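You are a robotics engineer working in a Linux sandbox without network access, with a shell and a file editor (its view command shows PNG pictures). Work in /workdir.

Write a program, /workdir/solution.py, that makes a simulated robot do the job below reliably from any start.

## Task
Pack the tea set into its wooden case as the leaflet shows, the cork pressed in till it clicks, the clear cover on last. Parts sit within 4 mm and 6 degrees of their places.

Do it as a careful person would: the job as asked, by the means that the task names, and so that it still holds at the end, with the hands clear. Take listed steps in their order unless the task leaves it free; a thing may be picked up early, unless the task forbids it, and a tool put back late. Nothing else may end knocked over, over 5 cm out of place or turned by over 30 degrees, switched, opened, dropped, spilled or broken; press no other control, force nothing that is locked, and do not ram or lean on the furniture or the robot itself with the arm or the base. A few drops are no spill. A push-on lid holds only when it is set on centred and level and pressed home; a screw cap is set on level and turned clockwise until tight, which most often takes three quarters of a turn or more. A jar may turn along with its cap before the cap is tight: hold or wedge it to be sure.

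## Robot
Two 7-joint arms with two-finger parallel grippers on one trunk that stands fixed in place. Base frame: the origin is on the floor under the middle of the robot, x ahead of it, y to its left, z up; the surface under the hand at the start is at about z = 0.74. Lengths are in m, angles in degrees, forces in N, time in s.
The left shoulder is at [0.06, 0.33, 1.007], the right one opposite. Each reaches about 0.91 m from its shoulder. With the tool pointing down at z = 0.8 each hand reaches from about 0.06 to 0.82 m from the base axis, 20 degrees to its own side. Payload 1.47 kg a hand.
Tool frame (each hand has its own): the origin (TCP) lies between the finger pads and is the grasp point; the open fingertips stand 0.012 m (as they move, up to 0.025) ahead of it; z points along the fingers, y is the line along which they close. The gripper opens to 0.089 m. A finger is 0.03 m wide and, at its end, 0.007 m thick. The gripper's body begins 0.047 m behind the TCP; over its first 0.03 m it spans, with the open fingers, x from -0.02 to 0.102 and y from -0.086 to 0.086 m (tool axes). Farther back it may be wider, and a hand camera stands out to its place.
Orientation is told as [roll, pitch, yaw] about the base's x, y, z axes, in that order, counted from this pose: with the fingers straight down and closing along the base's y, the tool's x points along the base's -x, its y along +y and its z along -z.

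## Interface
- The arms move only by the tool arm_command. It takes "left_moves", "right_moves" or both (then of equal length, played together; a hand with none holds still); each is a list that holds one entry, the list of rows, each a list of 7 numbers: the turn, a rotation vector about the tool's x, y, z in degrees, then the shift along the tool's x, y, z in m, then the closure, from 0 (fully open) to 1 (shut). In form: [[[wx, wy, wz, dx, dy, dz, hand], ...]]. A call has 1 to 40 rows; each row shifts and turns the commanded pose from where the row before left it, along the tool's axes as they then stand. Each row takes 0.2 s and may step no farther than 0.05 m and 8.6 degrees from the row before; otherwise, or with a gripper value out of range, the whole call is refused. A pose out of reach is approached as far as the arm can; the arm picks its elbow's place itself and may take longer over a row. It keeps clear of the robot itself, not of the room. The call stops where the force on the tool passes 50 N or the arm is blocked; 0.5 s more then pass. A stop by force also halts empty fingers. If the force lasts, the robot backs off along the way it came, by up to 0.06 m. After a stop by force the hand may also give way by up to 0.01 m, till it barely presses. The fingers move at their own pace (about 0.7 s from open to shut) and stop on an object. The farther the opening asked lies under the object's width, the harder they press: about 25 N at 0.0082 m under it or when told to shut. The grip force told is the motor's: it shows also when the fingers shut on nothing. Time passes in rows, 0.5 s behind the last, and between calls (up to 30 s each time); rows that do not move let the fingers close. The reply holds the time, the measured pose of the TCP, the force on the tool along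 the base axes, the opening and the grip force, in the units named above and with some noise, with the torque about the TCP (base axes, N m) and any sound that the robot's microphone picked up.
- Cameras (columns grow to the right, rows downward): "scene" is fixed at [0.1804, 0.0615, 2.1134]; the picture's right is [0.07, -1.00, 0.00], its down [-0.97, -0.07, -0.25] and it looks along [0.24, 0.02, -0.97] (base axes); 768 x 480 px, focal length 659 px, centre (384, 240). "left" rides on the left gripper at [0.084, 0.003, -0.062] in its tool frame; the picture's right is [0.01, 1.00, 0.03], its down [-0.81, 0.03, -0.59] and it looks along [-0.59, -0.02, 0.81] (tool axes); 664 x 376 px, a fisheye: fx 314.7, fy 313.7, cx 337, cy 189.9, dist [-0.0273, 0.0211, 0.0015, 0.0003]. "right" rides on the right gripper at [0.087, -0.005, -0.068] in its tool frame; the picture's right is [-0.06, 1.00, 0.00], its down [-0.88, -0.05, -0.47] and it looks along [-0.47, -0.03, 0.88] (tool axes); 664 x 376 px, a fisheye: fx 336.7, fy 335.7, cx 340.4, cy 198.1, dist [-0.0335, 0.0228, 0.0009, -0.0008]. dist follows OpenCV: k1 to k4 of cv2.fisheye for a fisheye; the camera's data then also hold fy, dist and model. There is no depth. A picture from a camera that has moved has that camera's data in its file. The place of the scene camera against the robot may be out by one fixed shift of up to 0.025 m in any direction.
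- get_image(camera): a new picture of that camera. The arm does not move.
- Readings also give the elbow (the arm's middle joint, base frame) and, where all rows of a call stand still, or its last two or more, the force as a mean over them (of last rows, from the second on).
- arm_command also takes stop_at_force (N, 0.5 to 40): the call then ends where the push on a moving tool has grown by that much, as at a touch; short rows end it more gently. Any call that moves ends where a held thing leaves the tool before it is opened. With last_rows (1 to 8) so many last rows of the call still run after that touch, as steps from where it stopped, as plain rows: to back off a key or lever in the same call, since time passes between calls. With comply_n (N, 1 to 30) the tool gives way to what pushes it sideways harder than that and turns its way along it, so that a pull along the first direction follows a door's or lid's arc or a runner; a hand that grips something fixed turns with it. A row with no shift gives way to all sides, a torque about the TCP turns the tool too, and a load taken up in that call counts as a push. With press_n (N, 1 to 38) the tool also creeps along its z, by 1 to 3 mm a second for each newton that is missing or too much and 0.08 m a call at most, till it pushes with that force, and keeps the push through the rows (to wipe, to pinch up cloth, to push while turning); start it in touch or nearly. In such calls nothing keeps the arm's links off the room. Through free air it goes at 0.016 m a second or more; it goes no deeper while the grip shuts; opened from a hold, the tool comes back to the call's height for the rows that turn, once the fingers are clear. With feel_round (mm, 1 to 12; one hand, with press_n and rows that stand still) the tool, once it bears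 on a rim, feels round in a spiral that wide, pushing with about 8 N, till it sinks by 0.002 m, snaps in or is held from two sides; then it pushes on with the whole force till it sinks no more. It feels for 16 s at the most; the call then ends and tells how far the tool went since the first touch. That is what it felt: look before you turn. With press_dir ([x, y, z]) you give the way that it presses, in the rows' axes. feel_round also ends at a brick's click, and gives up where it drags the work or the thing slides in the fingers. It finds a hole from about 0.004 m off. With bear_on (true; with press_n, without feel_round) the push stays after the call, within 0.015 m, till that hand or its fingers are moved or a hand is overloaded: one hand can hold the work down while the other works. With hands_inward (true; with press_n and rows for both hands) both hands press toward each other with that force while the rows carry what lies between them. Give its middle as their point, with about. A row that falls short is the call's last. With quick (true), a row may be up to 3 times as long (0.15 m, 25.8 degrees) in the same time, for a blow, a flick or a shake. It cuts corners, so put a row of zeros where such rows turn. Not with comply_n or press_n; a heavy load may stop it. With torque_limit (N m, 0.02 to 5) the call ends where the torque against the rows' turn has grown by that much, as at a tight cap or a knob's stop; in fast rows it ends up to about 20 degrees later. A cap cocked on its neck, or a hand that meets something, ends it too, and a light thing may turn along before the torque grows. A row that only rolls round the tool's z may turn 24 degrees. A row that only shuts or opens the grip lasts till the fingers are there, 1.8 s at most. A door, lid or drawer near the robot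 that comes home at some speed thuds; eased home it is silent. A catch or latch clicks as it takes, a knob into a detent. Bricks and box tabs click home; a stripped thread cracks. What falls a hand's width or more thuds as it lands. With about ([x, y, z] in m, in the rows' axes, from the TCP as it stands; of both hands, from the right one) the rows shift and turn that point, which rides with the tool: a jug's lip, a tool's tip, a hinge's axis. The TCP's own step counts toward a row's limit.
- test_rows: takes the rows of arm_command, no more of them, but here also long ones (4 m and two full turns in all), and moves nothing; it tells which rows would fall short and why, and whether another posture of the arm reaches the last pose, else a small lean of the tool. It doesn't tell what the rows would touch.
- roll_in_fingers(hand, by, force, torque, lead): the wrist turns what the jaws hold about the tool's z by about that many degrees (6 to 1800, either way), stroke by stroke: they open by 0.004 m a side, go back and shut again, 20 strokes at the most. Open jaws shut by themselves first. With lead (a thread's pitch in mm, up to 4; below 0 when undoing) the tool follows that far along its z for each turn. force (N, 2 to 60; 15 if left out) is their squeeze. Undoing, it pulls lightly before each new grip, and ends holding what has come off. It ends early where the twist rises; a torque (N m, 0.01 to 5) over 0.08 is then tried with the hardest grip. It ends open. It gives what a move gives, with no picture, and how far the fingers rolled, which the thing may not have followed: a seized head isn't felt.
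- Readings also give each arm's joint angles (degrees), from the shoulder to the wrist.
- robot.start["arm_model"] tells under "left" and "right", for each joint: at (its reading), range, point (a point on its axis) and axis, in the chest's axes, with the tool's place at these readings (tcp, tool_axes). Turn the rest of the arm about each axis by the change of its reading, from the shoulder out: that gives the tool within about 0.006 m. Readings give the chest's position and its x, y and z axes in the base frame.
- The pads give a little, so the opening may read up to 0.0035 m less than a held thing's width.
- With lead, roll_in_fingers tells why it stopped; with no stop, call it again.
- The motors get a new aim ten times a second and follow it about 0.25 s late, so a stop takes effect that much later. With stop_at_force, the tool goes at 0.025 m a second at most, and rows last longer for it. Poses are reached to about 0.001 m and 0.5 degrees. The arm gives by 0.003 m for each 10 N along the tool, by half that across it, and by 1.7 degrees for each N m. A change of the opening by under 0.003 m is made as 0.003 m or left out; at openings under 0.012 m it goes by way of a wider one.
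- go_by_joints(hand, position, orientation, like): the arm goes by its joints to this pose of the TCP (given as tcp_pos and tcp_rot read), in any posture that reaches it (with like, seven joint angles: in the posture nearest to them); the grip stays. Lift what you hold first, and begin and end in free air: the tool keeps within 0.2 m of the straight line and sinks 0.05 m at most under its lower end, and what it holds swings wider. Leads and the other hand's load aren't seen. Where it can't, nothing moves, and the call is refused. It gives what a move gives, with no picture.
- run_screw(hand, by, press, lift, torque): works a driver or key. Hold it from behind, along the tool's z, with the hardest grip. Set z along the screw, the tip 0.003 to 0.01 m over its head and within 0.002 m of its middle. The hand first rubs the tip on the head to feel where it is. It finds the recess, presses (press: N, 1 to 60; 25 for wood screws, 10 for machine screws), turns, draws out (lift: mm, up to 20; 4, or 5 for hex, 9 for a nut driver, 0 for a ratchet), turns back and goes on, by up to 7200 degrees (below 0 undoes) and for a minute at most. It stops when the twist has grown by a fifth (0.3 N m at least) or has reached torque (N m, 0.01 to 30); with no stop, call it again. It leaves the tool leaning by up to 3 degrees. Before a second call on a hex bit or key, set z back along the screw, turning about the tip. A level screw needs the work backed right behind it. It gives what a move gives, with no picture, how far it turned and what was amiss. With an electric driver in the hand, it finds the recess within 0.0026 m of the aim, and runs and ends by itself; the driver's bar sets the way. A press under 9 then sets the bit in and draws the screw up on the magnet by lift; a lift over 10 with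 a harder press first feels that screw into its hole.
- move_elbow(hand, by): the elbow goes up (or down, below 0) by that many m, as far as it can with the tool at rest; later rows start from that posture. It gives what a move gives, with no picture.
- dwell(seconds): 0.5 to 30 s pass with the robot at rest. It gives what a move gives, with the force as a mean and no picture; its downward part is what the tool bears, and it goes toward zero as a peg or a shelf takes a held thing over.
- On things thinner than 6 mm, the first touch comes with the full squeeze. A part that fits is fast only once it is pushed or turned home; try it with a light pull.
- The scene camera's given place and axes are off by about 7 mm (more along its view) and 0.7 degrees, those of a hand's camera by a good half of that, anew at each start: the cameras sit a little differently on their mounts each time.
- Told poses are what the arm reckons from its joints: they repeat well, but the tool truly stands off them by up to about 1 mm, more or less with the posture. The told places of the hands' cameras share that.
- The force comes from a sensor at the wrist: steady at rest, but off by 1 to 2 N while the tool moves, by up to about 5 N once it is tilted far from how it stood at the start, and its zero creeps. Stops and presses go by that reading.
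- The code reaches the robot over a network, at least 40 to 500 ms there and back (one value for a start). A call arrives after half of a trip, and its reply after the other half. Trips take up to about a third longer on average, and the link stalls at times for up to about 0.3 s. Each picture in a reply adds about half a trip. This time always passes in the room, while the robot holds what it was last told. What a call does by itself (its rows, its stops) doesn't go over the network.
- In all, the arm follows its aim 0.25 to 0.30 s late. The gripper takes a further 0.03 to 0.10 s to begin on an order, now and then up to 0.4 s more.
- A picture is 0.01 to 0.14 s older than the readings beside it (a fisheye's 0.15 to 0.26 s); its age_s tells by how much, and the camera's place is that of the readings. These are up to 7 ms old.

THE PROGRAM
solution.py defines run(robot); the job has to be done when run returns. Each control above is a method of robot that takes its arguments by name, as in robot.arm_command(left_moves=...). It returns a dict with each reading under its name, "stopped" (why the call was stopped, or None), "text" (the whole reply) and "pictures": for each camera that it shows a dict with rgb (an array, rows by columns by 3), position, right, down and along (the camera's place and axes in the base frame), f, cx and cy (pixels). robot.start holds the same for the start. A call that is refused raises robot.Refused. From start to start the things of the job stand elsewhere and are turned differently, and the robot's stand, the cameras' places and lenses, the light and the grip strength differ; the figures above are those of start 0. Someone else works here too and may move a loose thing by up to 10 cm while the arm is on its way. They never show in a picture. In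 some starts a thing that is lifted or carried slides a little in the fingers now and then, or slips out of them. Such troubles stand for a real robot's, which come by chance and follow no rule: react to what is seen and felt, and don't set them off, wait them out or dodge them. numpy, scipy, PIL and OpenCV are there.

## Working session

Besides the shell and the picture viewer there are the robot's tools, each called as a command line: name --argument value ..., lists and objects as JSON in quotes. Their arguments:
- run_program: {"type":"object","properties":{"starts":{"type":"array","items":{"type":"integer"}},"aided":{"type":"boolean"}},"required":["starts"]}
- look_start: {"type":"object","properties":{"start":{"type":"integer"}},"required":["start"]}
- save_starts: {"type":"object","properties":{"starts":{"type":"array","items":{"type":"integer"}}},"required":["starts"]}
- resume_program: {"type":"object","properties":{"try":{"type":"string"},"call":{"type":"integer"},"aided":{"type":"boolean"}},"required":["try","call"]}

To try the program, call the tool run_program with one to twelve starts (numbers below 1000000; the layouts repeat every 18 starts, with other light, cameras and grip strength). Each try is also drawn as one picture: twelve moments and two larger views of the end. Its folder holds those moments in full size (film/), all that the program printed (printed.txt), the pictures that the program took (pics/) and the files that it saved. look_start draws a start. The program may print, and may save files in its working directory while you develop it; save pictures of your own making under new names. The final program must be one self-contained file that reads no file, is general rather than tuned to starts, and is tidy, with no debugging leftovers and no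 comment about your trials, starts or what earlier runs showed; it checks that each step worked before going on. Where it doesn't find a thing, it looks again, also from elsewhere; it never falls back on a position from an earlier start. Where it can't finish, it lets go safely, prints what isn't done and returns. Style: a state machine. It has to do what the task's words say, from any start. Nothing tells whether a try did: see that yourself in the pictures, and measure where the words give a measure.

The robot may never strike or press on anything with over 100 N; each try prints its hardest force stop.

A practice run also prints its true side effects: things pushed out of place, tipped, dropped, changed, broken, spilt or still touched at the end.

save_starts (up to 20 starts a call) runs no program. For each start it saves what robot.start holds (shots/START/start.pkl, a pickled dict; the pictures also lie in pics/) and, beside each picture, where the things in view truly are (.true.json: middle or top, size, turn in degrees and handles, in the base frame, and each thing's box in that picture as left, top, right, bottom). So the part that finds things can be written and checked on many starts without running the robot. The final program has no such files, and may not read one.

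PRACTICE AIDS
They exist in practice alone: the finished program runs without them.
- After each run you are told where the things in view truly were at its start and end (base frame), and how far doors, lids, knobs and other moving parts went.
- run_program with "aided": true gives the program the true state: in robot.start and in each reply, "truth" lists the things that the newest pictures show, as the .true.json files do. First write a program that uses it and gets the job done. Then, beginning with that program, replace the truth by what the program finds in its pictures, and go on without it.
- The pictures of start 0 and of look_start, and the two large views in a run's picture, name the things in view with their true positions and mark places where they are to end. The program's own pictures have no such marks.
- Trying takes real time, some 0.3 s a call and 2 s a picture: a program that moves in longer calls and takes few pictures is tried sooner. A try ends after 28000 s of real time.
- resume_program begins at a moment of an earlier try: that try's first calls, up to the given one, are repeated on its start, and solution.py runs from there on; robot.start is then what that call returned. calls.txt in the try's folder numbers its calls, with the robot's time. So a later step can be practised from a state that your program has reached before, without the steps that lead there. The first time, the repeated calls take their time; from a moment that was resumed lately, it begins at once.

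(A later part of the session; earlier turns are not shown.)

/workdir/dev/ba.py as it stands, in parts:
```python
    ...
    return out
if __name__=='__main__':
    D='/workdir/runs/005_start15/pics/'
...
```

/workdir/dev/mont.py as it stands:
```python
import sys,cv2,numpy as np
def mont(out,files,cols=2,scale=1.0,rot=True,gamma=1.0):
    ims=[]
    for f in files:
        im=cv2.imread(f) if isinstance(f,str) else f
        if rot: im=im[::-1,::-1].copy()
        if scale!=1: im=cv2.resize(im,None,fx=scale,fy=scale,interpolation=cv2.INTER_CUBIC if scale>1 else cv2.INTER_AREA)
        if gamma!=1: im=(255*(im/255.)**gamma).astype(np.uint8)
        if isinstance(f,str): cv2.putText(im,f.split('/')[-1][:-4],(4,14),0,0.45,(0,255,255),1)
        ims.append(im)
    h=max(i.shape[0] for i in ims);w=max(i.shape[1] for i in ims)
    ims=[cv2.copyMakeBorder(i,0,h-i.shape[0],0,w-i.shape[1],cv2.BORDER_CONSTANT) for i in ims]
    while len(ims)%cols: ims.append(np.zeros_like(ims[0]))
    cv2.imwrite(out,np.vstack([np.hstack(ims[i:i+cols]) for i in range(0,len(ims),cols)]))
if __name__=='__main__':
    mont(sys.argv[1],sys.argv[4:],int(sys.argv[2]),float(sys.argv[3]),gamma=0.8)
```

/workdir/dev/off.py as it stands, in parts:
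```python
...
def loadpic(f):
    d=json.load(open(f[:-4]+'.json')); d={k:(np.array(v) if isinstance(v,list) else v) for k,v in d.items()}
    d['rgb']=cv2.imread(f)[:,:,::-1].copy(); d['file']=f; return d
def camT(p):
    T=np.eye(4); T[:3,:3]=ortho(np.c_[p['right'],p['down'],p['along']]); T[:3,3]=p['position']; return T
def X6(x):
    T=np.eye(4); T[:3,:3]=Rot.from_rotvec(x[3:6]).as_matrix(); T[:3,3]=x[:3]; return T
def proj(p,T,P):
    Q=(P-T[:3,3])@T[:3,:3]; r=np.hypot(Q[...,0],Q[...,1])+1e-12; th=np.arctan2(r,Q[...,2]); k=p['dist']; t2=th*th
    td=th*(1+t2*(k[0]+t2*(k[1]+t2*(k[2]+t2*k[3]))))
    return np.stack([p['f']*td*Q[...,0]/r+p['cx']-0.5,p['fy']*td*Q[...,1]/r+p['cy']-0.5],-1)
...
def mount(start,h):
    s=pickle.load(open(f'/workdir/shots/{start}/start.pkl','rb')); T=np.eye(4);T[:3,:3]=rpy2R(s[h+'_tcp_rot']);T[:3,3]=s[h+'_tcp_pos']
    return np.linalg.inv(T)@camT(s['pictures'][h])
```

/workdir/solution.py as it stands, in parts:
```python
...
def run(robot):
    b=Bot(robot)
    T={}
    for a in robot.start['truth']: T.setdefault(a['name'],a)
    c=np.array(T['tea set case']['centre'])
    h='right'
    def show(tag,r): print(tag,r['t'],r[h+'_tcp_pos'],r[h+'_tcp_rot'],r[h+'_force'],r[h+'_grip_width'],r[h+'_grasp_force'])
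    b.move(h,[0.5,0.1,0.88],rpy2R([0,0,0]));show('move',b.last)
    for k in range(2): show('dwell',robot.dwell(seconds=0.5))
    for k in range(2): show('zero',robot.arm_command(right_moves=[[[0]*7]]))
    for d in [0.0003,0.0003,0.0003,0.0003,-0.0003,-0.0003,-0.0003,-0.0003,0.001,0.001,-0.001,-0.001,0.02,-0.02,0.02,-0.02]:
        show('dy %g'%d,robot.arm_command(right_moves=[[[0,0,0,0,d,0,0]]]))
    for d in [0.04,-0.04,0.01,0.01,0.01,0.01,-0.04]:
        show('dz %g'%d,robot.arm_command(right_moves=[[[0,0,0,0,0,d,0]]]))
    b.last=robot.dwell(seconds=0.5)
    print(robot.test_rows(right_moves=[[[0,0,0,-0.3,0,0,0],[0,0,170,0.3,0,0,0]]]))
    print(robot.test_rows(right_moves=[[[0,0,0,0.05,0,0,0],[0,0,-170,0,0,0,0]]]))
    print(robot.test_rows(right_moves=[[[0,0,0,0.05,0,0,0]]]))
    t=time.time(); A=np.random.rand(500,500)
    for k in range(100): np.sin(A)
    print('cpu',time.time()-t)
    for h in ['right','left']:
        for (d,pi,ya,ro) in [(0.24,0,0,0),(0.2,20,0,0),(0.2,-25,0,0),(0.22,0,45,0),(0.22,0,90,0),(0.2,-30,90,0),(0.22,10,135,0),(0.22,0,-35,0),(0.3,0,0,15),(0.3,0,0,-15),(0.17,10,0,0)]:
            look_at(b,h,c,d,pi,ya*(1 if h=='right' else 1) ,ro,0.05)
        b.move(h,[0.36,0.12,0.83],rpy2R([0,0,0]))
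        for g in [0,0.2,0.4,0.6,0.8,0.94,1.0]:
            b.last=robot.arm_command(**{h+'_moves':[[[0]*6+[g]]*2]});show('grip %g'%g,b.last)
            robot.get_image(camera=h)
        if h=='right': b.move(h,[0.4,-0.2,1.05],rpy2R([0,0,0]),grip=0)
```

View /workdir/my/a.png

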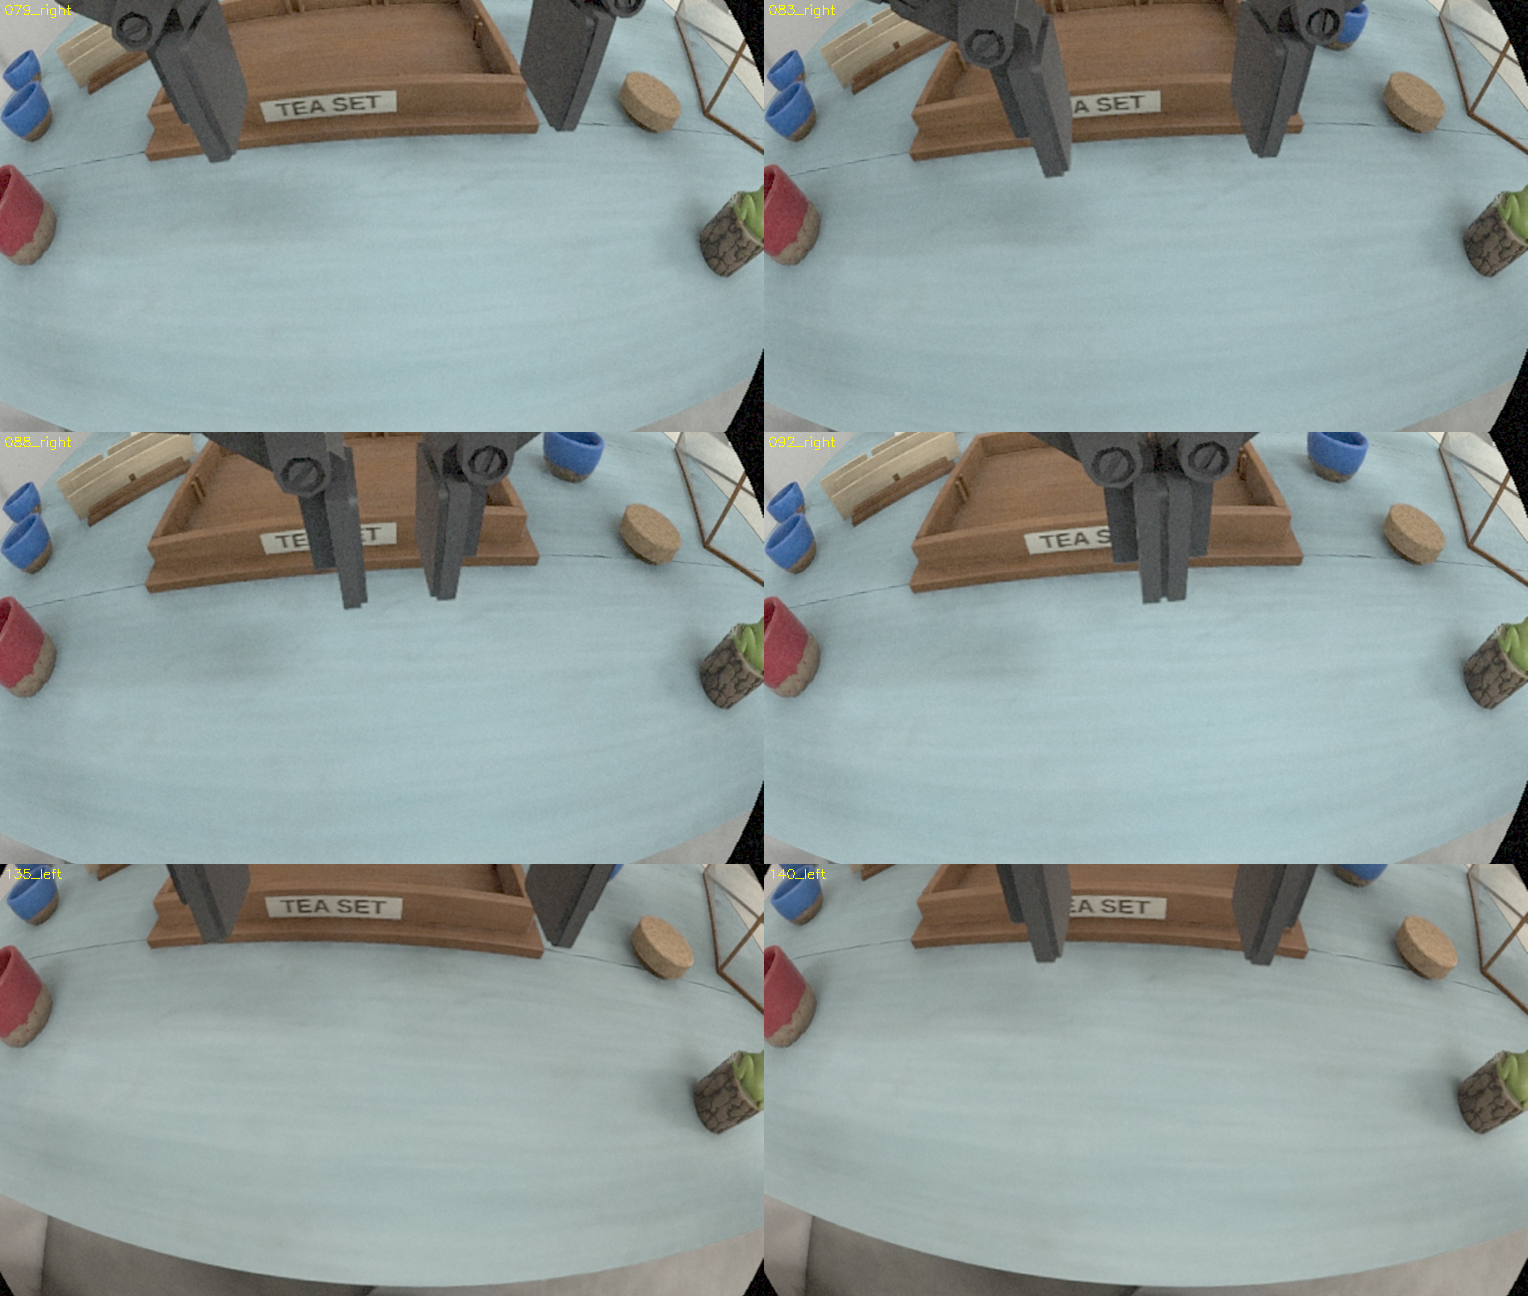

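```bash
cd /workdir/dev; cat > geo.py <<'EOF'
"""offline geometry fitting with free shape parameters"""
from off import *
from scipy.spatial import ConvexHull
from scipy.ndimage import gaussian_filter1d
def box(x0,x1,y0,y1,z0,z1): return np.array([[x,y,z] for x in (x0,x1) for y in (y0,y1) for z in (z0,z1)],float)
def lathe(prof,n=48):
    a=np.arange(n)*2*np.pi/n
    return np.concatenate([np.c_[r*np.cos(a),r*np.sin(a),np.full(n,z)] for r,z in prof])
def tf(T,P): return P@T[:3,:3].T+T[:3,3]
def hull(Q):
    d=Q/np.linalg.norm(Q,axis=1)[:,None]; c=d.mean(0);c/=np.linalg.norm(c)
    u=np.cross([0,1,0.01],c);u/=np.linalg.norm(u);v=np.cross(c,u)
    xy=np.c_[d@u,d@v]/np.maximum(d@c,0.02)[:,None]
    i=cv2.convexHull((xy*1000).astype(np.float32),returnPoints=False)[:,0]; j=np.roll(i,-1)
    n=np.cross(d[i],d[j]);n/=np.linalg.norm(n,axis=1)[:,None]+1e-12
    n*=-np.sign(n@c)[:,None]
    return i,j,n
def samples(p,solids,occ=(),step=4):
    H=[hull(s) for s in solids]; HO=[hull(s) for s in occ]; out=[]; off=0
    for k,(s,(i,j,n)) in enumerate(zip(solids,H)):
        d=s/np.linalg.norm(s,axis=1)[:,None]
        L=np.linalg.norm(d[i]-d[j],axis=1)*p['f']; c=np.r_[0,np.cumsum(L)]
        t=np.arange(step/2,c[-1],step); e=np.searchsorted(c,t)-1; f=(t-c[e])/L[e]
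        P=s[i[e]]*(1-f)[:,None]+s[j[e]]*f[:,None]; D=P/np.linalg.norm(P,axis=1)[:,None]
        ok=np.ones(len(P),bool)
        for m,(_,_,nn) in enumerate(H):
            if m!=k: ok&=((D+n[e]*0.7/p['f'])@nn.T).max(1)>0; ok&=((D+n[e]*3/p['f'])@nn.T).max(1)>0
        for _,_,nn in HO: ok&=(D@nn.T).max(1)>5/p['f']
        out.append(np.c_[i[e]+off,j[e]+off,f,n[e]][ok]); off+=len(s)
    return np.concatenate(out)
I4=np.eye(4)
def pts(V,S): return V[S[:,0].astype(int)]*(1-S[:,2:3])+V[S[:,1].astype(int)]*S[:,2:3]
def search(p,V,S,reach):
    P=pts(V,S);uv=proj(p,I4,P);T=V[S[:,1].astype(int)]-V[S[:,0].astype(int)];T/=np.linalg.norm(T,axis=1)[:,None]
    t=proj(p,I4,P+T*1e-4)-uv;t/=np.linalg.norm(t,axis=1)[:,None];n=np.c_[-t[:,1],t[:,0]]
    n*=np.sign(((proj(p,I4,P+S[:,3:6]*1e-4)-uv)*n).sum(1))[:,None]
    ok=(uv[:,0]>4)&(uv[:,0]<659)&(uv[:,1]>4)&(uv[:,1]<371)&(np.arctan2(np.hypot(P[:,0],P[:,1]),P[:,2])<1.0)
    S,uv,n,t=S[ok],uv[ok],n[ok],t[ok]
    if not len(S): return S,uv,n,np.zeros(0)
    d=np.arange(-reach-2,reach+2.01,0.5); im=p['rgb'].astype(np.float32)
    pr=0
    for o in (-1.5,0,1.5):
        g=(uv[:,None]+n[:,None]*d[None,:,None]+t[:,None]*o).astype(np.float32); pr=pr+cv2.remap(im,g[...,0],g[...,1],cv2.INTER_LINEAR,borderMode=cv2.BORDER_REPLICATE)/3
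    G=np.linalg.norm(gaussian_filter1d(pr,1.4,axis=1,order=1,mode='nearest'),axis=2)*2
    k=(G*np.exp(-0.5*(d/reach)**2))[:,2:-2].argmax(1)+2;r=np.arange(len(k))
    for _ in range(2): k=np.clip(k+np.argmax([G[r,k-1],G[r,k],G[r,k+1]],0)-1,1,len(d)-2)
    a,b,c=G[r,k-1],G[r,k],G[r,k+1]
    dd=d[k]+0.25*np.clip((a-c)/(a-2*b+c-1e-9),-1,1)
    return S,uv+n*dd[:,None],n,np.clip((b-2)/6,0,1)*(b>=a)*(b>=c)
def fit(terms,x0,sig,reaches=(8,4,2,2),verbose=True):
    """terms: (pic, f(x)->solids in camera frame, occluders)"""
    x=np.array(x0,float);x0=x.copy();sig=np.array(sig,float)
    for reach in reaches:
        O=[]
        for p,f,occ in terms:
            s=f(x);O.append(search(p,np.concatenate(s),samples(p,s,occ),reach))
        def res(x):
            return np.concatenate([((proj(p,I4,pts(np.concatenate(f(x)),S))-q)*n).sum(1)*w for (p,f,_),(S,q,n,w) in zip(terms,O)]+[(x-x0)/sig*0.5])
        r=least_squares(res,x,loss='cauchy',f_scale=reach/4,x_scale=sig,max_nfev=15);x=r.x
    if verbose: print('n',len(r.fun),'mad',np.median(np.abs(r.fun)))
    return x,O
def draw(p,solids,z=3,O=None,occ=(),im=None,col=(0,255,0)):
    if im is None: im=cv2.resize((255*(p['rgb'][:,:,::-1]/255.)**0.6).astype(np.uint8),None,fx=z,fy=z,interpolation=cv2.INTER_CUBIC)
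    uv=proj(p,I4,pts(np.concatenate(solids),samples(p,solids,occ,2)))
    for u in (uv+0.5)*z-0.5:
        if 0<=u[0]<im.shape[1]-1 and 0<=u[1]<im.shape[0]-1: im[int(round(u[1])),int(round(u[0]))]=col
    return im
def rplate(hx,r,y0,y1,z0,z1):
    a=np.linspace(0,np.pi/2,5)
    xz=[(s*(hx-r+r*np.cos(t)),z1-r+r*np.sin(t)) for s in (1,-1) for t in a]+[(hx,z0),(-hx,z0)]
    return np.array([[x,y,z] for x,z in xz for y in (y0,y1)])
def fingers(w,g):
    hx,r,yo,dz,px,pz,yi,yp,bx,by,bz=g
    w=w*1000;tip=np.sqrt(55**2-(w/2-9)**2)-30+dz
    S=[rplate(hx,r,w/2+yp,w/2+yo,tip-40,tip),rplate(hx-px,max(r-px,0.1),w/2+yi,w/2+yp,tip-40,tip-pz),box(-bx,bx,w/2+yo,w/2+by,tip-40,tip-bz)]
    return [s*[1,k,1]/1000 for k in (1,-1) for s in S]
EOF
cat > f1.py <<'EOF'
from geo import *
D='/workdir/runs/005_start15/pics/'
W=[0.0887,0.0709,0.0528,0.0359,0.0181,0.0061]
F={'right':[79,81,83,85,88,90],'left':[135,138,140,142,144,146]}
terms=[];x0=[16,3,7,0,1,1,0,1.2,12,13,20];sig=[1,1,1,0.01,1,1,1,1,2,2,2]
for k,h in enumerate(F):
    ba=pickle.load(open(f'/workdir/my/ba15_{h}.pkl','rb'))[1][2][:6]
    x0+=list(ba);sig+=[0.0001]*3+[0.0002]*3
    M=mount(15,h)
    for n,w in zip(F[h],W):
        p=loadpic(D+f'{n:03d}_{h}.png')
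        terms.append((p,lambda x,w=w,M=M,k=k:[tf(np.linalg.inv(M@X6(x[11+6*k:17+6*k])),s) for s in fingers(w,x[:11])],[]))
x,O=fit(terms,x0,sig)
print(x[:11]);print((x[11:]-x0[11:]).reshape(2,6)*np.r_[[1000]*3,[57.3]*3])
ims=[draw(terms[i][0],terms[i][1](x))[-480:,250:1750] for i in (0,4,8)]
cv2.imwrite('../my/a.png',np.vstack([ims[0],ims[1],ims[2][-280:]]))
EOF
time python3 f1.py
```

```text
n 1718 mad 0.1591665337834175
[15.658   4.8092  6.8996 -0.0004  0.6597  1.6865  0.0408  2.1571  7.6044 13.8786 12.0554]
[[-1.1311  0.9209 -1.1206 -0.001   0.1496  0.0146]
 [-0.4249 -0.3302  0.1372  0.0013  0.1478  0.0008]]
real	0m3.394s
user	0m5.588s
sys	0m0.132s
```

View /workdir/my/a.png

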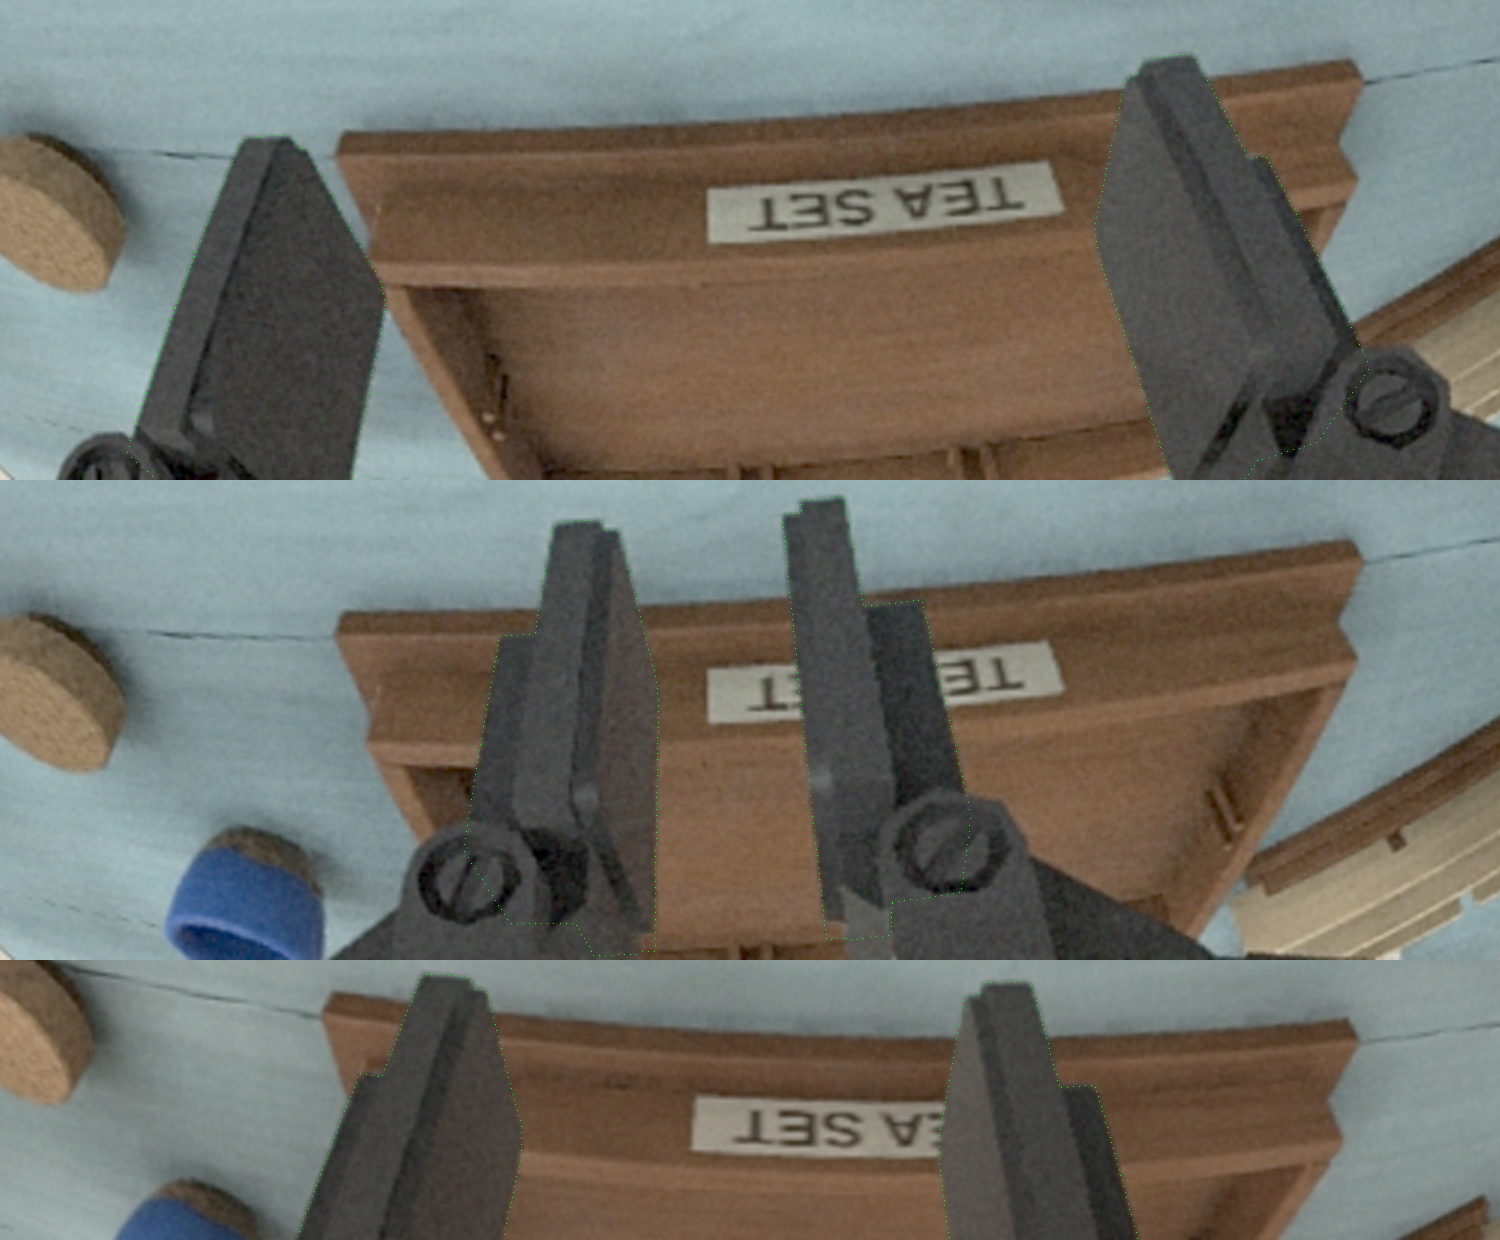

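```bash
cd /workdir/dev; cat > f2.py <<'EOF'
from geo import *
import json
def scale(start):
    t=json.load(open(f'/workdir/shots/{start}/pics/000_scene.true.json'))['things']
    nom={'long divider':[195],'short divider':[128],'tea set case':[230,163],'divider rest':[110,125]}
    a=[(x['size'][i]*1000,n) for x in t if x['name'] in nom for i,n in enumerate(nom[x['name']])]
    return (max((u-0.5)/n for u,n in a)+min((u+0.5)/n for u,n in a))/2
def W(x,y,z,yaw): return X6([x,y,z,0,0,np.radians(yaw)])
CAL={h:pickle.load(open(f'/workdir/my/ba15_{h}.pkl','rb')) for h in ('left','right')}
def cam(f):
    p=loadpic(f);h='left' if 'left' in f else 'right';fs,o=CAL[h];x=o[2]
    T=camT(p)@X6(x[:6])
    if f in fs: k=fs.index(f);T=T@X6(x[9+6*k:15+6*k])
    Ti=np.linalg.inv(mount(15,h)@X6(x[:6]))
    occ=[tf(Ti,box(-.017,.017,k*.0435,k*.06,-.03,.013)) for k in (1,-1)]+[tf(Ti,box(-.02,.02,k*.0435,k*.09,-.05,-.018)) for k in (1,-1)]
    return p,np.linalg.inv(T),occ
if __name__=='__main__':
    s=scale(15);print(s)
    def case(g): return [box(-g[0],g[0],-g[1],g[1],0,g[2])*s/1000,box(-g[3],g[3],-g[4],g[4],g[2],g[5])*s/1000]
    terms=[]
    for h in CAL:
        for f in CAL[h][0][1:13]:
            p,Ti,occ=cam(f); terms.append((p,lambda x,Ti=Ti:[tf(Ti@W(*x[:4]),b) for b in case(x[4:])],occ))
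    x,O=fit(terms,[.504,.142,.742,-93,115,81.5,8,106,72.5,31],[.002]*3+[1]+[2]*6)
    print(x); X=x
    p,Ti,occ=cam('/workdir/runs/003_start15/pics/015_right.png')
    T=Ti@W(*x[:4])
    im=draw(p,[tf(T,b) for b in case(x[4:])],3,occ=occ)
    # ortho at wall top
    outs=[]
    for zz in (26,):
        g=np.stack(np.meshgrid(np.arange(-115,115,1/6),np.arange(80,-80,-1/6)),-1);P=np.concatenate([g,np.full(g.shape[:2]+(1,),zz)],-1)*s/1000
        uv=proj(p,I4,tf(T,P)).astype(np.float32);o=cv2.remap(p['rgb'][:,:,::-1],uv[...,0],uv[...,1],cv2.INTER_CUBIC)
        o=np.clip(o*2.2,0,255).astype(np.uint8)
        for xx in (-98,-37.5,-29.5,29.5,37.5,98): o[::6,int((xx+115)*6)]=(0,255,0)
        for yy in (-64.5,-4,4,64.5): o[int((80-yy)*6),::6]=(0,255,0)
        outs.append(o)
    cv2.imwrite('../my/a.png',np.vstack(outs))
EOF
time python3 f2.py
```

```text
1.0055335968379446
n 5174 mad 0.38946289248228794
[  0.5032   0.1413   0.7434 -93.1728 114.3405  80.7032   8.0531 104.7094  71.426   29.8122]
real	0m1.973s
user	0m2.572s
sys	0m0.298s
```

View /workdir/my/a.png

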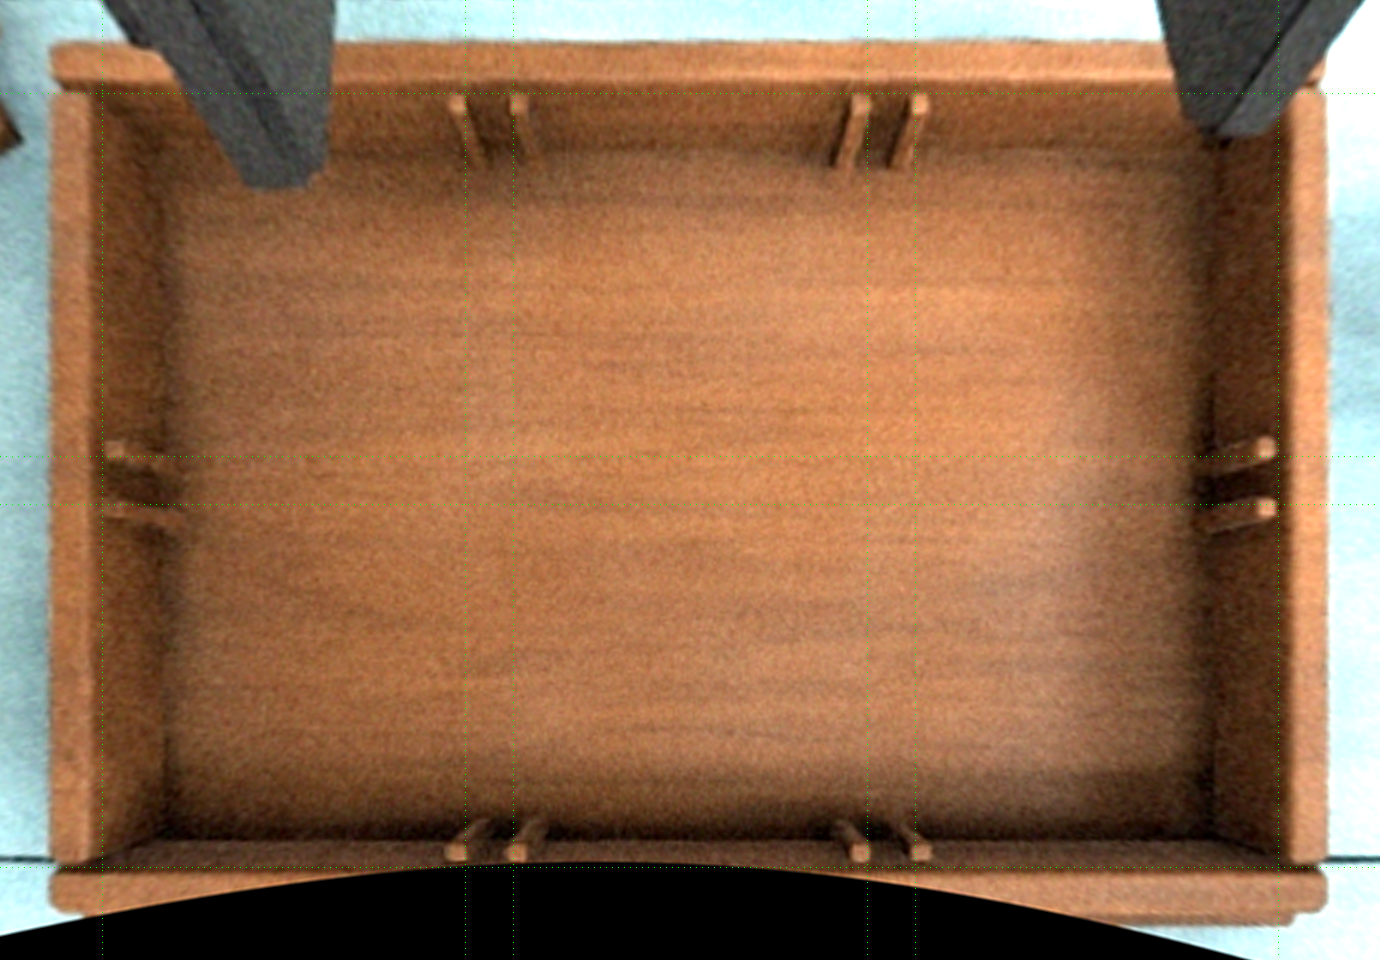

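```bash
cd /workdir/dev; cat > f3.py <<'EOF'
from f2 import *
s=scale(15);D='/workdir/runs/003_start15/pics/'
items={
'mug':('032_left',(.347,.476),[[(19,0),(24,5),(26.5,14),(27.4,30),(27.4,44),(26,46)]],[(22.8,45)]),
'caddy':('036_left',(.382,.351),[[(17,0),(21.5,5),(23.8,14),(24.3,30),(24.3,48),(23,50)]],[(19.8,49)]),
'cup':('039_left',(.606,.514),[[(14,0),(19.5,7),(23,18),(25,32),(25.4,40),(24,42)]],[(21,41)]),
'inf':('045_right',(.287,-.221),[[(17,0),(19,30)],[(26.2,30),(26.2,40)]],[(18.5,40)]),
'lid':('018_right',(.646,.078),[[(26,7),(26,10),(8,16)],[(7,15),(7,24)],[(7,23),(9,26),(9,29),(5,31)]],[(9,28)]),
'cork':('055_right',(.433,-.067),[[(23,9),(23,22)]],[(23,22)]),
'frog':('060_right',(.324,-.067),[[(16.5,0),(16.5,33)]],[(16.5,33)]),
'lid2':('008_right',(.646,.078),[[(26,7),(26,10),(8,16)],[(7,15),(7,24)],[(7,23),(9,26),(9,29),(5,31)]],[(9,28)]),
}
ims=[]
for k,(f,xy,prof,ring) in items.items():
    p,Ti,occ=cam(D+f+'.png')
    F=lambda x:[tf(Ti@W(*x,0),lathe(q)*s/1000) for q in prof]
    x,O=fit([(p,F,occ)],[*xy,.743],[.002,.002,.0001]);print(k,(x-[*xy,.742])*1000)
    z=4;im=draw(p,F(x),z,col=(0,255,255));im=draw(p,[tf(Ti@W(*x,0),lathe(ring)*s/1000)],z,im=im,col=(0,255,255))
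    u,v=(proj(p,I4,tf(Ti,x[None]+[0,0,.022]))[0]*z).astype(int)
    ims.append(cv2.getRectSubPix(im,(700,700),(float(u),float(v))))
from mont import mont
ims=[np.maximum(i,cv2.dilate(((i==(0,255,255)).all(2)[...,None]*np.array([0,255,255])).astype(np.uint8),np.ones((3,3)))) for i in ims]
mont('../my/a.png',ims,4,0.55)
p,Ti,occ=cam(D+'020_right.png')
F=lambda x:[tf(Ti@W(*x[:4]),box(-110.2,110.2,-76.7,76.7,0,x[4])*s/1000)]
G=lambda x:[tf(Ti@W(*x[:4]),box(-x[5],x[5],-x[6],x[6],x[4],113)*s/1000)]
x,O=fit([(p,F,occ),(p,G,occ)],[.484,-.272,.743,-34,97,35,8],[.001,.001,.0001,1,5,5,3],(12,8,4,2));print(x)
im=draw(p,F(x),2);im=draw(p,G(x),2,im=im);cv2.imwrite('../my/b.png',im[:650,300:1100])
EOF
time python3 f3.py
```

```text
n 121 mad 0.5384317074793419
mug [-1.1994  0.3964  1.0294]
n 114 mad 0.34671620761798333
caddy [ 1.5236 -1.1838 -1.7652]
n 104 mad 0.3278584860217267
cup [ 2.5663 -1.9477 -2.6866]
n 91 mad 0.16773307573099092
inf [ 0.7889  0.3383 -0.5697]
n 57 mad 0.19046153727730164
lid [-0.246  -0.2032 -0.4744]
n 85 mad 0.16680555329946603
cork [ 0.2054  0.1276 -2.6476]
n 77 mad 0.35675523947027155
frog [-0.905   0.2516  2.469 ]
n 35 mad 0.12570420921542372
lid2 [-1.9039 -0.056   0.9864]
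n 284 mad 0.06522356243524868
[  0.4837  -0.2719   0.7416 -34.4318  90.7494  34.0255   7.004 ]
real	0m1.308s
user	0m1.294s
sys	0m0.148s
```

View /workdir/my/a.png

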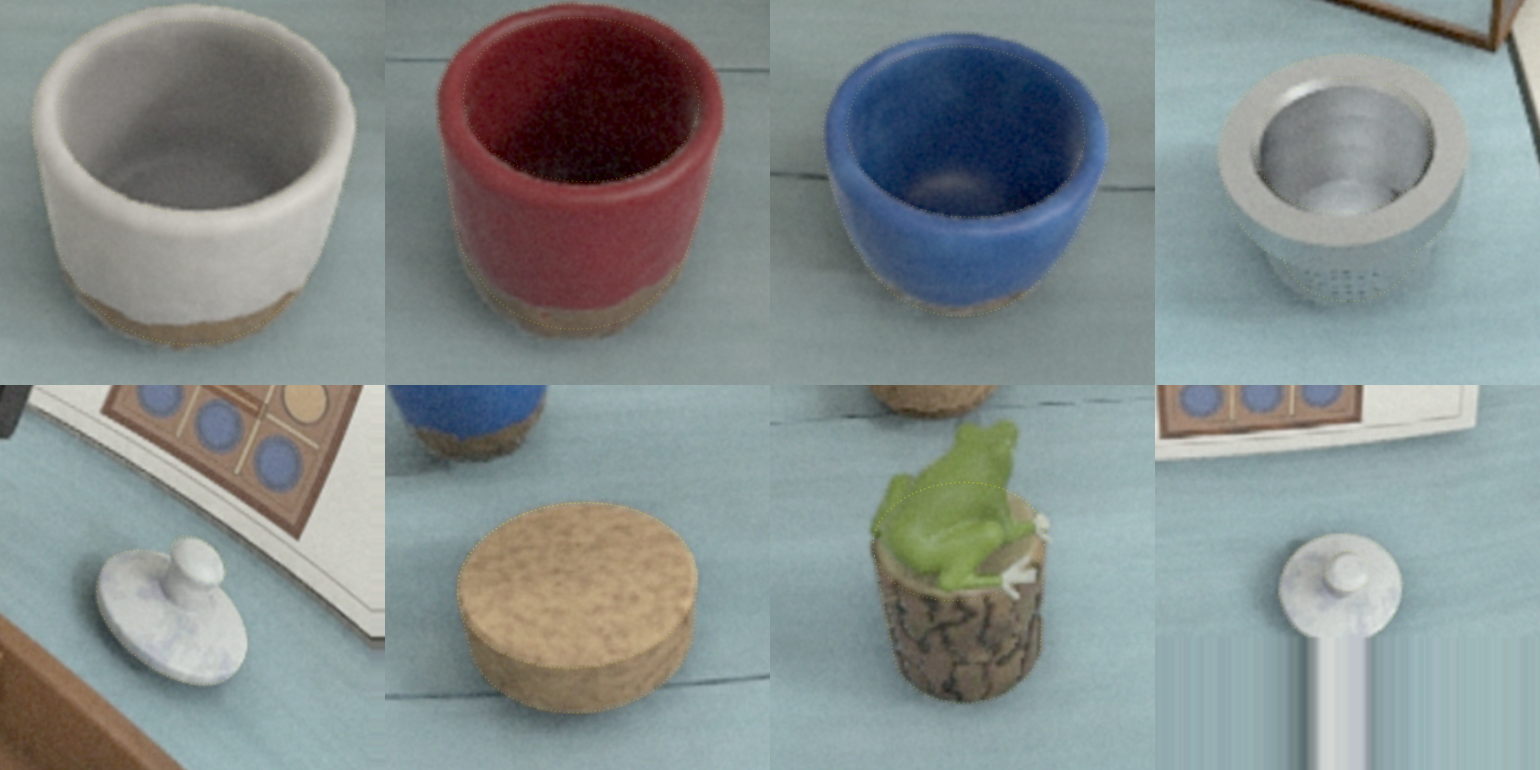

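View /workdir/my/b.png

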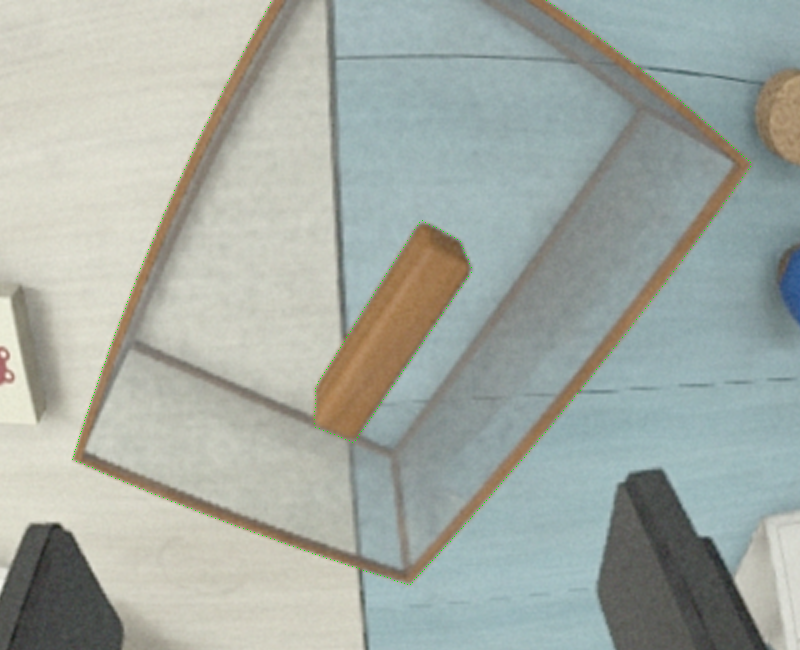

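save_starts --starts '[37,38,39,40,41,42,43,44,45,46,47,48,49,50,51,52,53,55,56,57]'

```text
shots/37: start.pkl, pics/000_scene.true.json, pics/000_right.true.json, pics/000_left.true.json
shots/38: start.pkl, pics/000_scene.true.json, pics/000_right.true.json, pics/000_left.true.json
shots/39: start.pkl, pics/000_scene.true.json, pics/000_right.true.json, pics/000_left.true.json
shots/40: start.pkl, pics/000_scene.true.json, pics/000_right.true.json, pics/000_left.true.json
shots/41: start.pkl, pics/000_scene.true.json, pics/000_right.true.json, pics/000_left.true.json
shots/42: start.pkl, pics/000_scene.true.json, pics/000_right.true.json, pics/000_left.true.json
shots/43: start.pkl, pics/000_scene.true.json, pics/000_right.true.json, pics/000_left.true.json
shots/44: start.pkl, pics/000_scene.true.json, pics/000_right.true.json, pics/000_left.true.json
shots/45: start.pkl, pics/000_scene.true.json, pics/000_right.true.json, pics/000_left.true.json
shots/46: start.pkl, pics/000_scene.true.json, pics/000_right.true.json, pics/000_left.true.json
shots/47: start.pkl, pics/000_scene.true.json, pics/000_right.true.json, pics/000_left.true.json
shots/48: start.pkl, pics/000_scene.true.json, pics/000_right.true.json, pics/000_left.true.json
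shots/49: start.pkl, pics/000_scene.true.json, pics/000_right.true.json, pics/000_left.true.json
shots/50: start.pkl, pics/000_scene.true.json, pics/000_right.true.json, pics/000_left.true.json
shots/51: start.pkl, pics/000_scene.true.json, pics/000_right.true.json, pics/000_left.true.json
shots/52: start.pkl, pics/000_scene.true.json, pics/000_right.true.json, pics/000_left.true.json
shots/53: start.pkl, pics/000_scene.true.json, pics/000_right.true.json, pics/000_left.true.json
shots/55: start.pkl, pics/000_scene.true.json, pics/000_right.true.json, pics/000_left.true.json
shots/56: start.pkl, pics/000_scene.true.json, pics/000_right.true.json, pics/000_left.true.json
shots/57: start.pkl, pics/000_scene.true.json, pics/000_right.true.json, pics/000_left.true.json
```

```bash
cd /workdir/dev; cat > col.py <<'EOF'
from geo import *
from f2 import scale,W
import collections,os
G=[15.66,4.8,6.9,0,.66,1.7,0,2.15,10,13.9,14]
def cal(p,M):
    S=[tf(np.linalg.inv(M),s) for s in fingers(.0887,G)];Sm=samples(p,S,step=5);P=pts(np.concatenate(S),Sm);N=Sm[:,3:6]
    k=tf(M,P)[:,2]>-0.015;P=P[k];N=N[k]
    L=cv2.GaussianBlur(np.log(p['rgb'].astype(np.float32).max(2)+10),(0,0),1.5)
    g=np.arange(-.012,.0121,.0015);sh=np.stack(np.meshgrid(g,g,g),-1).reshape(-1,1,3)
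    def at(Q): uv=proj(p,I4,Q).astype(np.float32);return cv2.remap(L,uv[...,0],uv[...,1],cv2.INTER_LINEAR,borderMode=cv2.BORDER_REPLICATE)
    sc=np.clip(at(P+N*.001-sh)-at(P-N*.001-sh),-.4,.4).mean(1);t=sh[sc.argmax(),0]
    x,O=fit([(p,lambda x:[tf(np.linalg.inv(M@X6(x)),s) for s in fingers(.0887,G)],[])],[*t,0,0,0],[.004]*3+[.0001]*3,(6,3,2),False)
    return x
def ring(r,z): a=np.arange(24)*np.pi/12;return np.c_[r*np.cos(a),r*np.sin(a),np.full(24,z)]
def line(h,z,y=0): return np.c_[np.linspace(-h,h,24),np.full(24,y),np.full(24,z)]
SP={'long divider':line(90,24),'short divider':line(55,24),'small blue cup':ring(21,40),'white brewing mug':ring(24,45),'steel infuser':ring(22,40),'white mug lid':ring(17,13),'small red caddy':ring(20,48),'tea frog':ring(5,43),'clear cover':line(28,108),'cork stopper':ring(14,22),'tea set case':np.r_[line(90,28,66),line(90,28,-66)],'divider rest':line(45,6,22)}
C=collections.defaultdict(list);XS=[]
for st in sorted(map(int,os.listdir('../shots'))):
    S=pickle.load(open(f'../shots/{st}/start.pkl','rb'));s=scale(st)
    for h in ('left','right'):
        p=S['pictures'][h];M=mount(st,h);x=cal(p,M);XS.append(x);T=camT(p)@X6(x);im=cv2.GaussianBlur(p['rgb'].astype(np.float32),(0,0),1)
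        Mi=np.linalg.inv(M@X6(x))
        occ=[hull(tf(Mi,b))[2] for k in (1,-1) for b in (box(-.017,.017,k*.0435,k*.06,-.03,.013),box(-.02,.02,k*.0435,k*.09,-.05,-.018))]
        def samp(P,T=T,chk=True):
            uv=proj(p,T,P);ok=(uv>3).all(1)&(uv<[660,372]).all(1);D=tf(np.linalg.inv(T),P);D/=np.linalg.norm(D,axis=1)[:,None];ok&=D[:,2]>0.62
            if chk:
                for n in occ: ok&=(D@n.T).max(1)>0.01
                if ok.mean()<0.9: return None
            uv=uv[ok].round().astype(int);return np.median(im[uv[:,1],uv[:,0]],0)
        fc=samp(np.array([[.0157,k*.049,z] for k in (1,-1) for z in np.linspace(-.012,.006,20)]),M@X6(x),False)
        C['finger'].append((fc,fc,st))
        for a in json.load(open(f'../shots/{st}/pics/000_{h}.true.json'))['things']:
            if a['name'] in SP:
                B=W(*a['centre'][:2],a['foot_top_z'][0],a['yaw']);c=samp(tf(B,SP[a['name']]*s/1000))
                if c is not None: C[a['name']].append((c,fc,st))
                if a['name']=='small blue cup':
                    c=samp(tf(B,ring(50,0)/1000))
                    if c is not None: C['table'].append((c,fc,st))
XS=np.array(XS)[:,:3]*1000;print(XS.mean(0),XS.std(0),np.abs(XS).max(0))
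pickle.dump(dict(C),open('../my/col.pkl','wb'))
EOF
time python3 col.py; python3 -c "import matplotlib; print(matplotlib.__version__)"
cat > colplot.py <<'EOF'
from off import *
C=pickle.load(open('../my/col.pkl','rb'))
cols={'finger':(0,0,0),'table':(200,200,0),'small blue cup':(255,0,0),'white brewing mug':(255,0,255),'steel infuser':(128,128,128),'white mug lid':(200,150,255),'small red caddy':(0,0,255),'tea frog':(0,200,0),'clear cover':(0,128,255),'cork stopper':(128,0,128),'tea set case':(20,60,120),'divider rest':(90,90,0),'long divider':(0,200,230),'short divider':(0,200,230)}
out=[]
for wb in (0,1):
    im=np.full((700,760,3),255,np.uint8)
    X=lambda a,b:(int(260+a*330),int(380-b*280))
    for t in np.arange(-1.4,1.5,.2):
        cv2.line(im,X(t,-2),X(t,2),(225,)*3);cv2.line(im,X(-2,t),X(2,t),(225,)*3);cv2.putText(im,'%.1f'%t,X(t,-1.1),0,.35,0);cv2.putText(im,'%.1f'%t,X(-.78,t),0,.35,0)
    for i,(k,v) in enumerate(C.items()):
        c=np.array([a[0] for a in v]);f=np.array([a[1] for a in v])
        if wb: c=c/f*f.mean(1)[:,None]
        l=np.log(c+6)
        for a,b in zip(l[:,0]-l[:,1],l[:,1]-l[:,2]): cv2.circle(im,X(a,b),2,cols[k],-1)
        cv2.putText(im,k,(600,450+15*i),0,.45,cols[k])
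        if wb: print(k,len(v),np.percentile(c.max(1),[0,10,50,90,100]).round(),np.percentile(c.max(1)/f.mean(1),[0,10,50,90,100]).round(2))
    out.append(im)
cv2.imwrite('../my/a.png',np.hstack(out))
EOF
python3 colplot.py
```

```text
[-0.2588  1.814   0.7316] [2.4565 2.6013 5.2447] [ 6.5482  8.9859 13.899 ]
finger 116 [19. 25. 32. 39. 52.] [1. 1. 1. 1. 1.]
long divider 69 [ 69.  82. 104. 137. 178.] [1.88 2.51 3.41 4.4  5.46]
short divider 153 [ 49.  79. 110. 143. 174.] [1.75 2.53 3.48 4.75 6.  ]
small blue cup 179 [ 54.  68.  90. 112. 141.] [1.73 2.23 2.75 3.58 4.25]
table 163 [ 66.  88. 112. 142. 206.] [2.33 2.86 3.49 4.53 5.77]
steel infuser 49 [ 75.  87. 102. 173. 252.] [2.38 2.79 3.37 5.02 8.45]
white mug lid 65 [115. 127. 157. 188. 208.] [3.84 4.18 5.18 6.06 6.76]
cork stopper 69 [ 95. 111. 142. 174. 217.] [3.58 3.93 4.38 5.09 5.87]
tea set case 81 [ 46.  66.  85. 100. 111.] [1.93 2.15 2.58 3.03 3.96]
divider rest 76 [ 21.  42.  70. 116. 140.] [0.7  1.45 2.27 3.3  5.83]
white brewing mug 51 [ 88. 105. 131. 164. 184.] [2.9  3.52 4.32 5.08 6.01]
small red caddy 62 [ 42.  55.  69.  85. 100.] [1.27 1.74 2.17 2.58 3.59]
tea frog 51 [ 72.  79. 107. 133. 172.] [2.44 2.62 3.28 3.93 4.6 ]
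clear cover 49 [ 73.  81. 105. 123. 145.] [2.18 2.75 3.18 3.91 4.  ]
real	0m13.780s
user	0m12.130s
sys	0m1.799s
Traceback (most recent call last):
  File "<string>", line 1, in <module>
    import matplotlib; print(matplotlib.__version__)
    ^^^^^^^^^^^^^^^^^
ModuleNotFoundError: No module named 'matplotlib'
```

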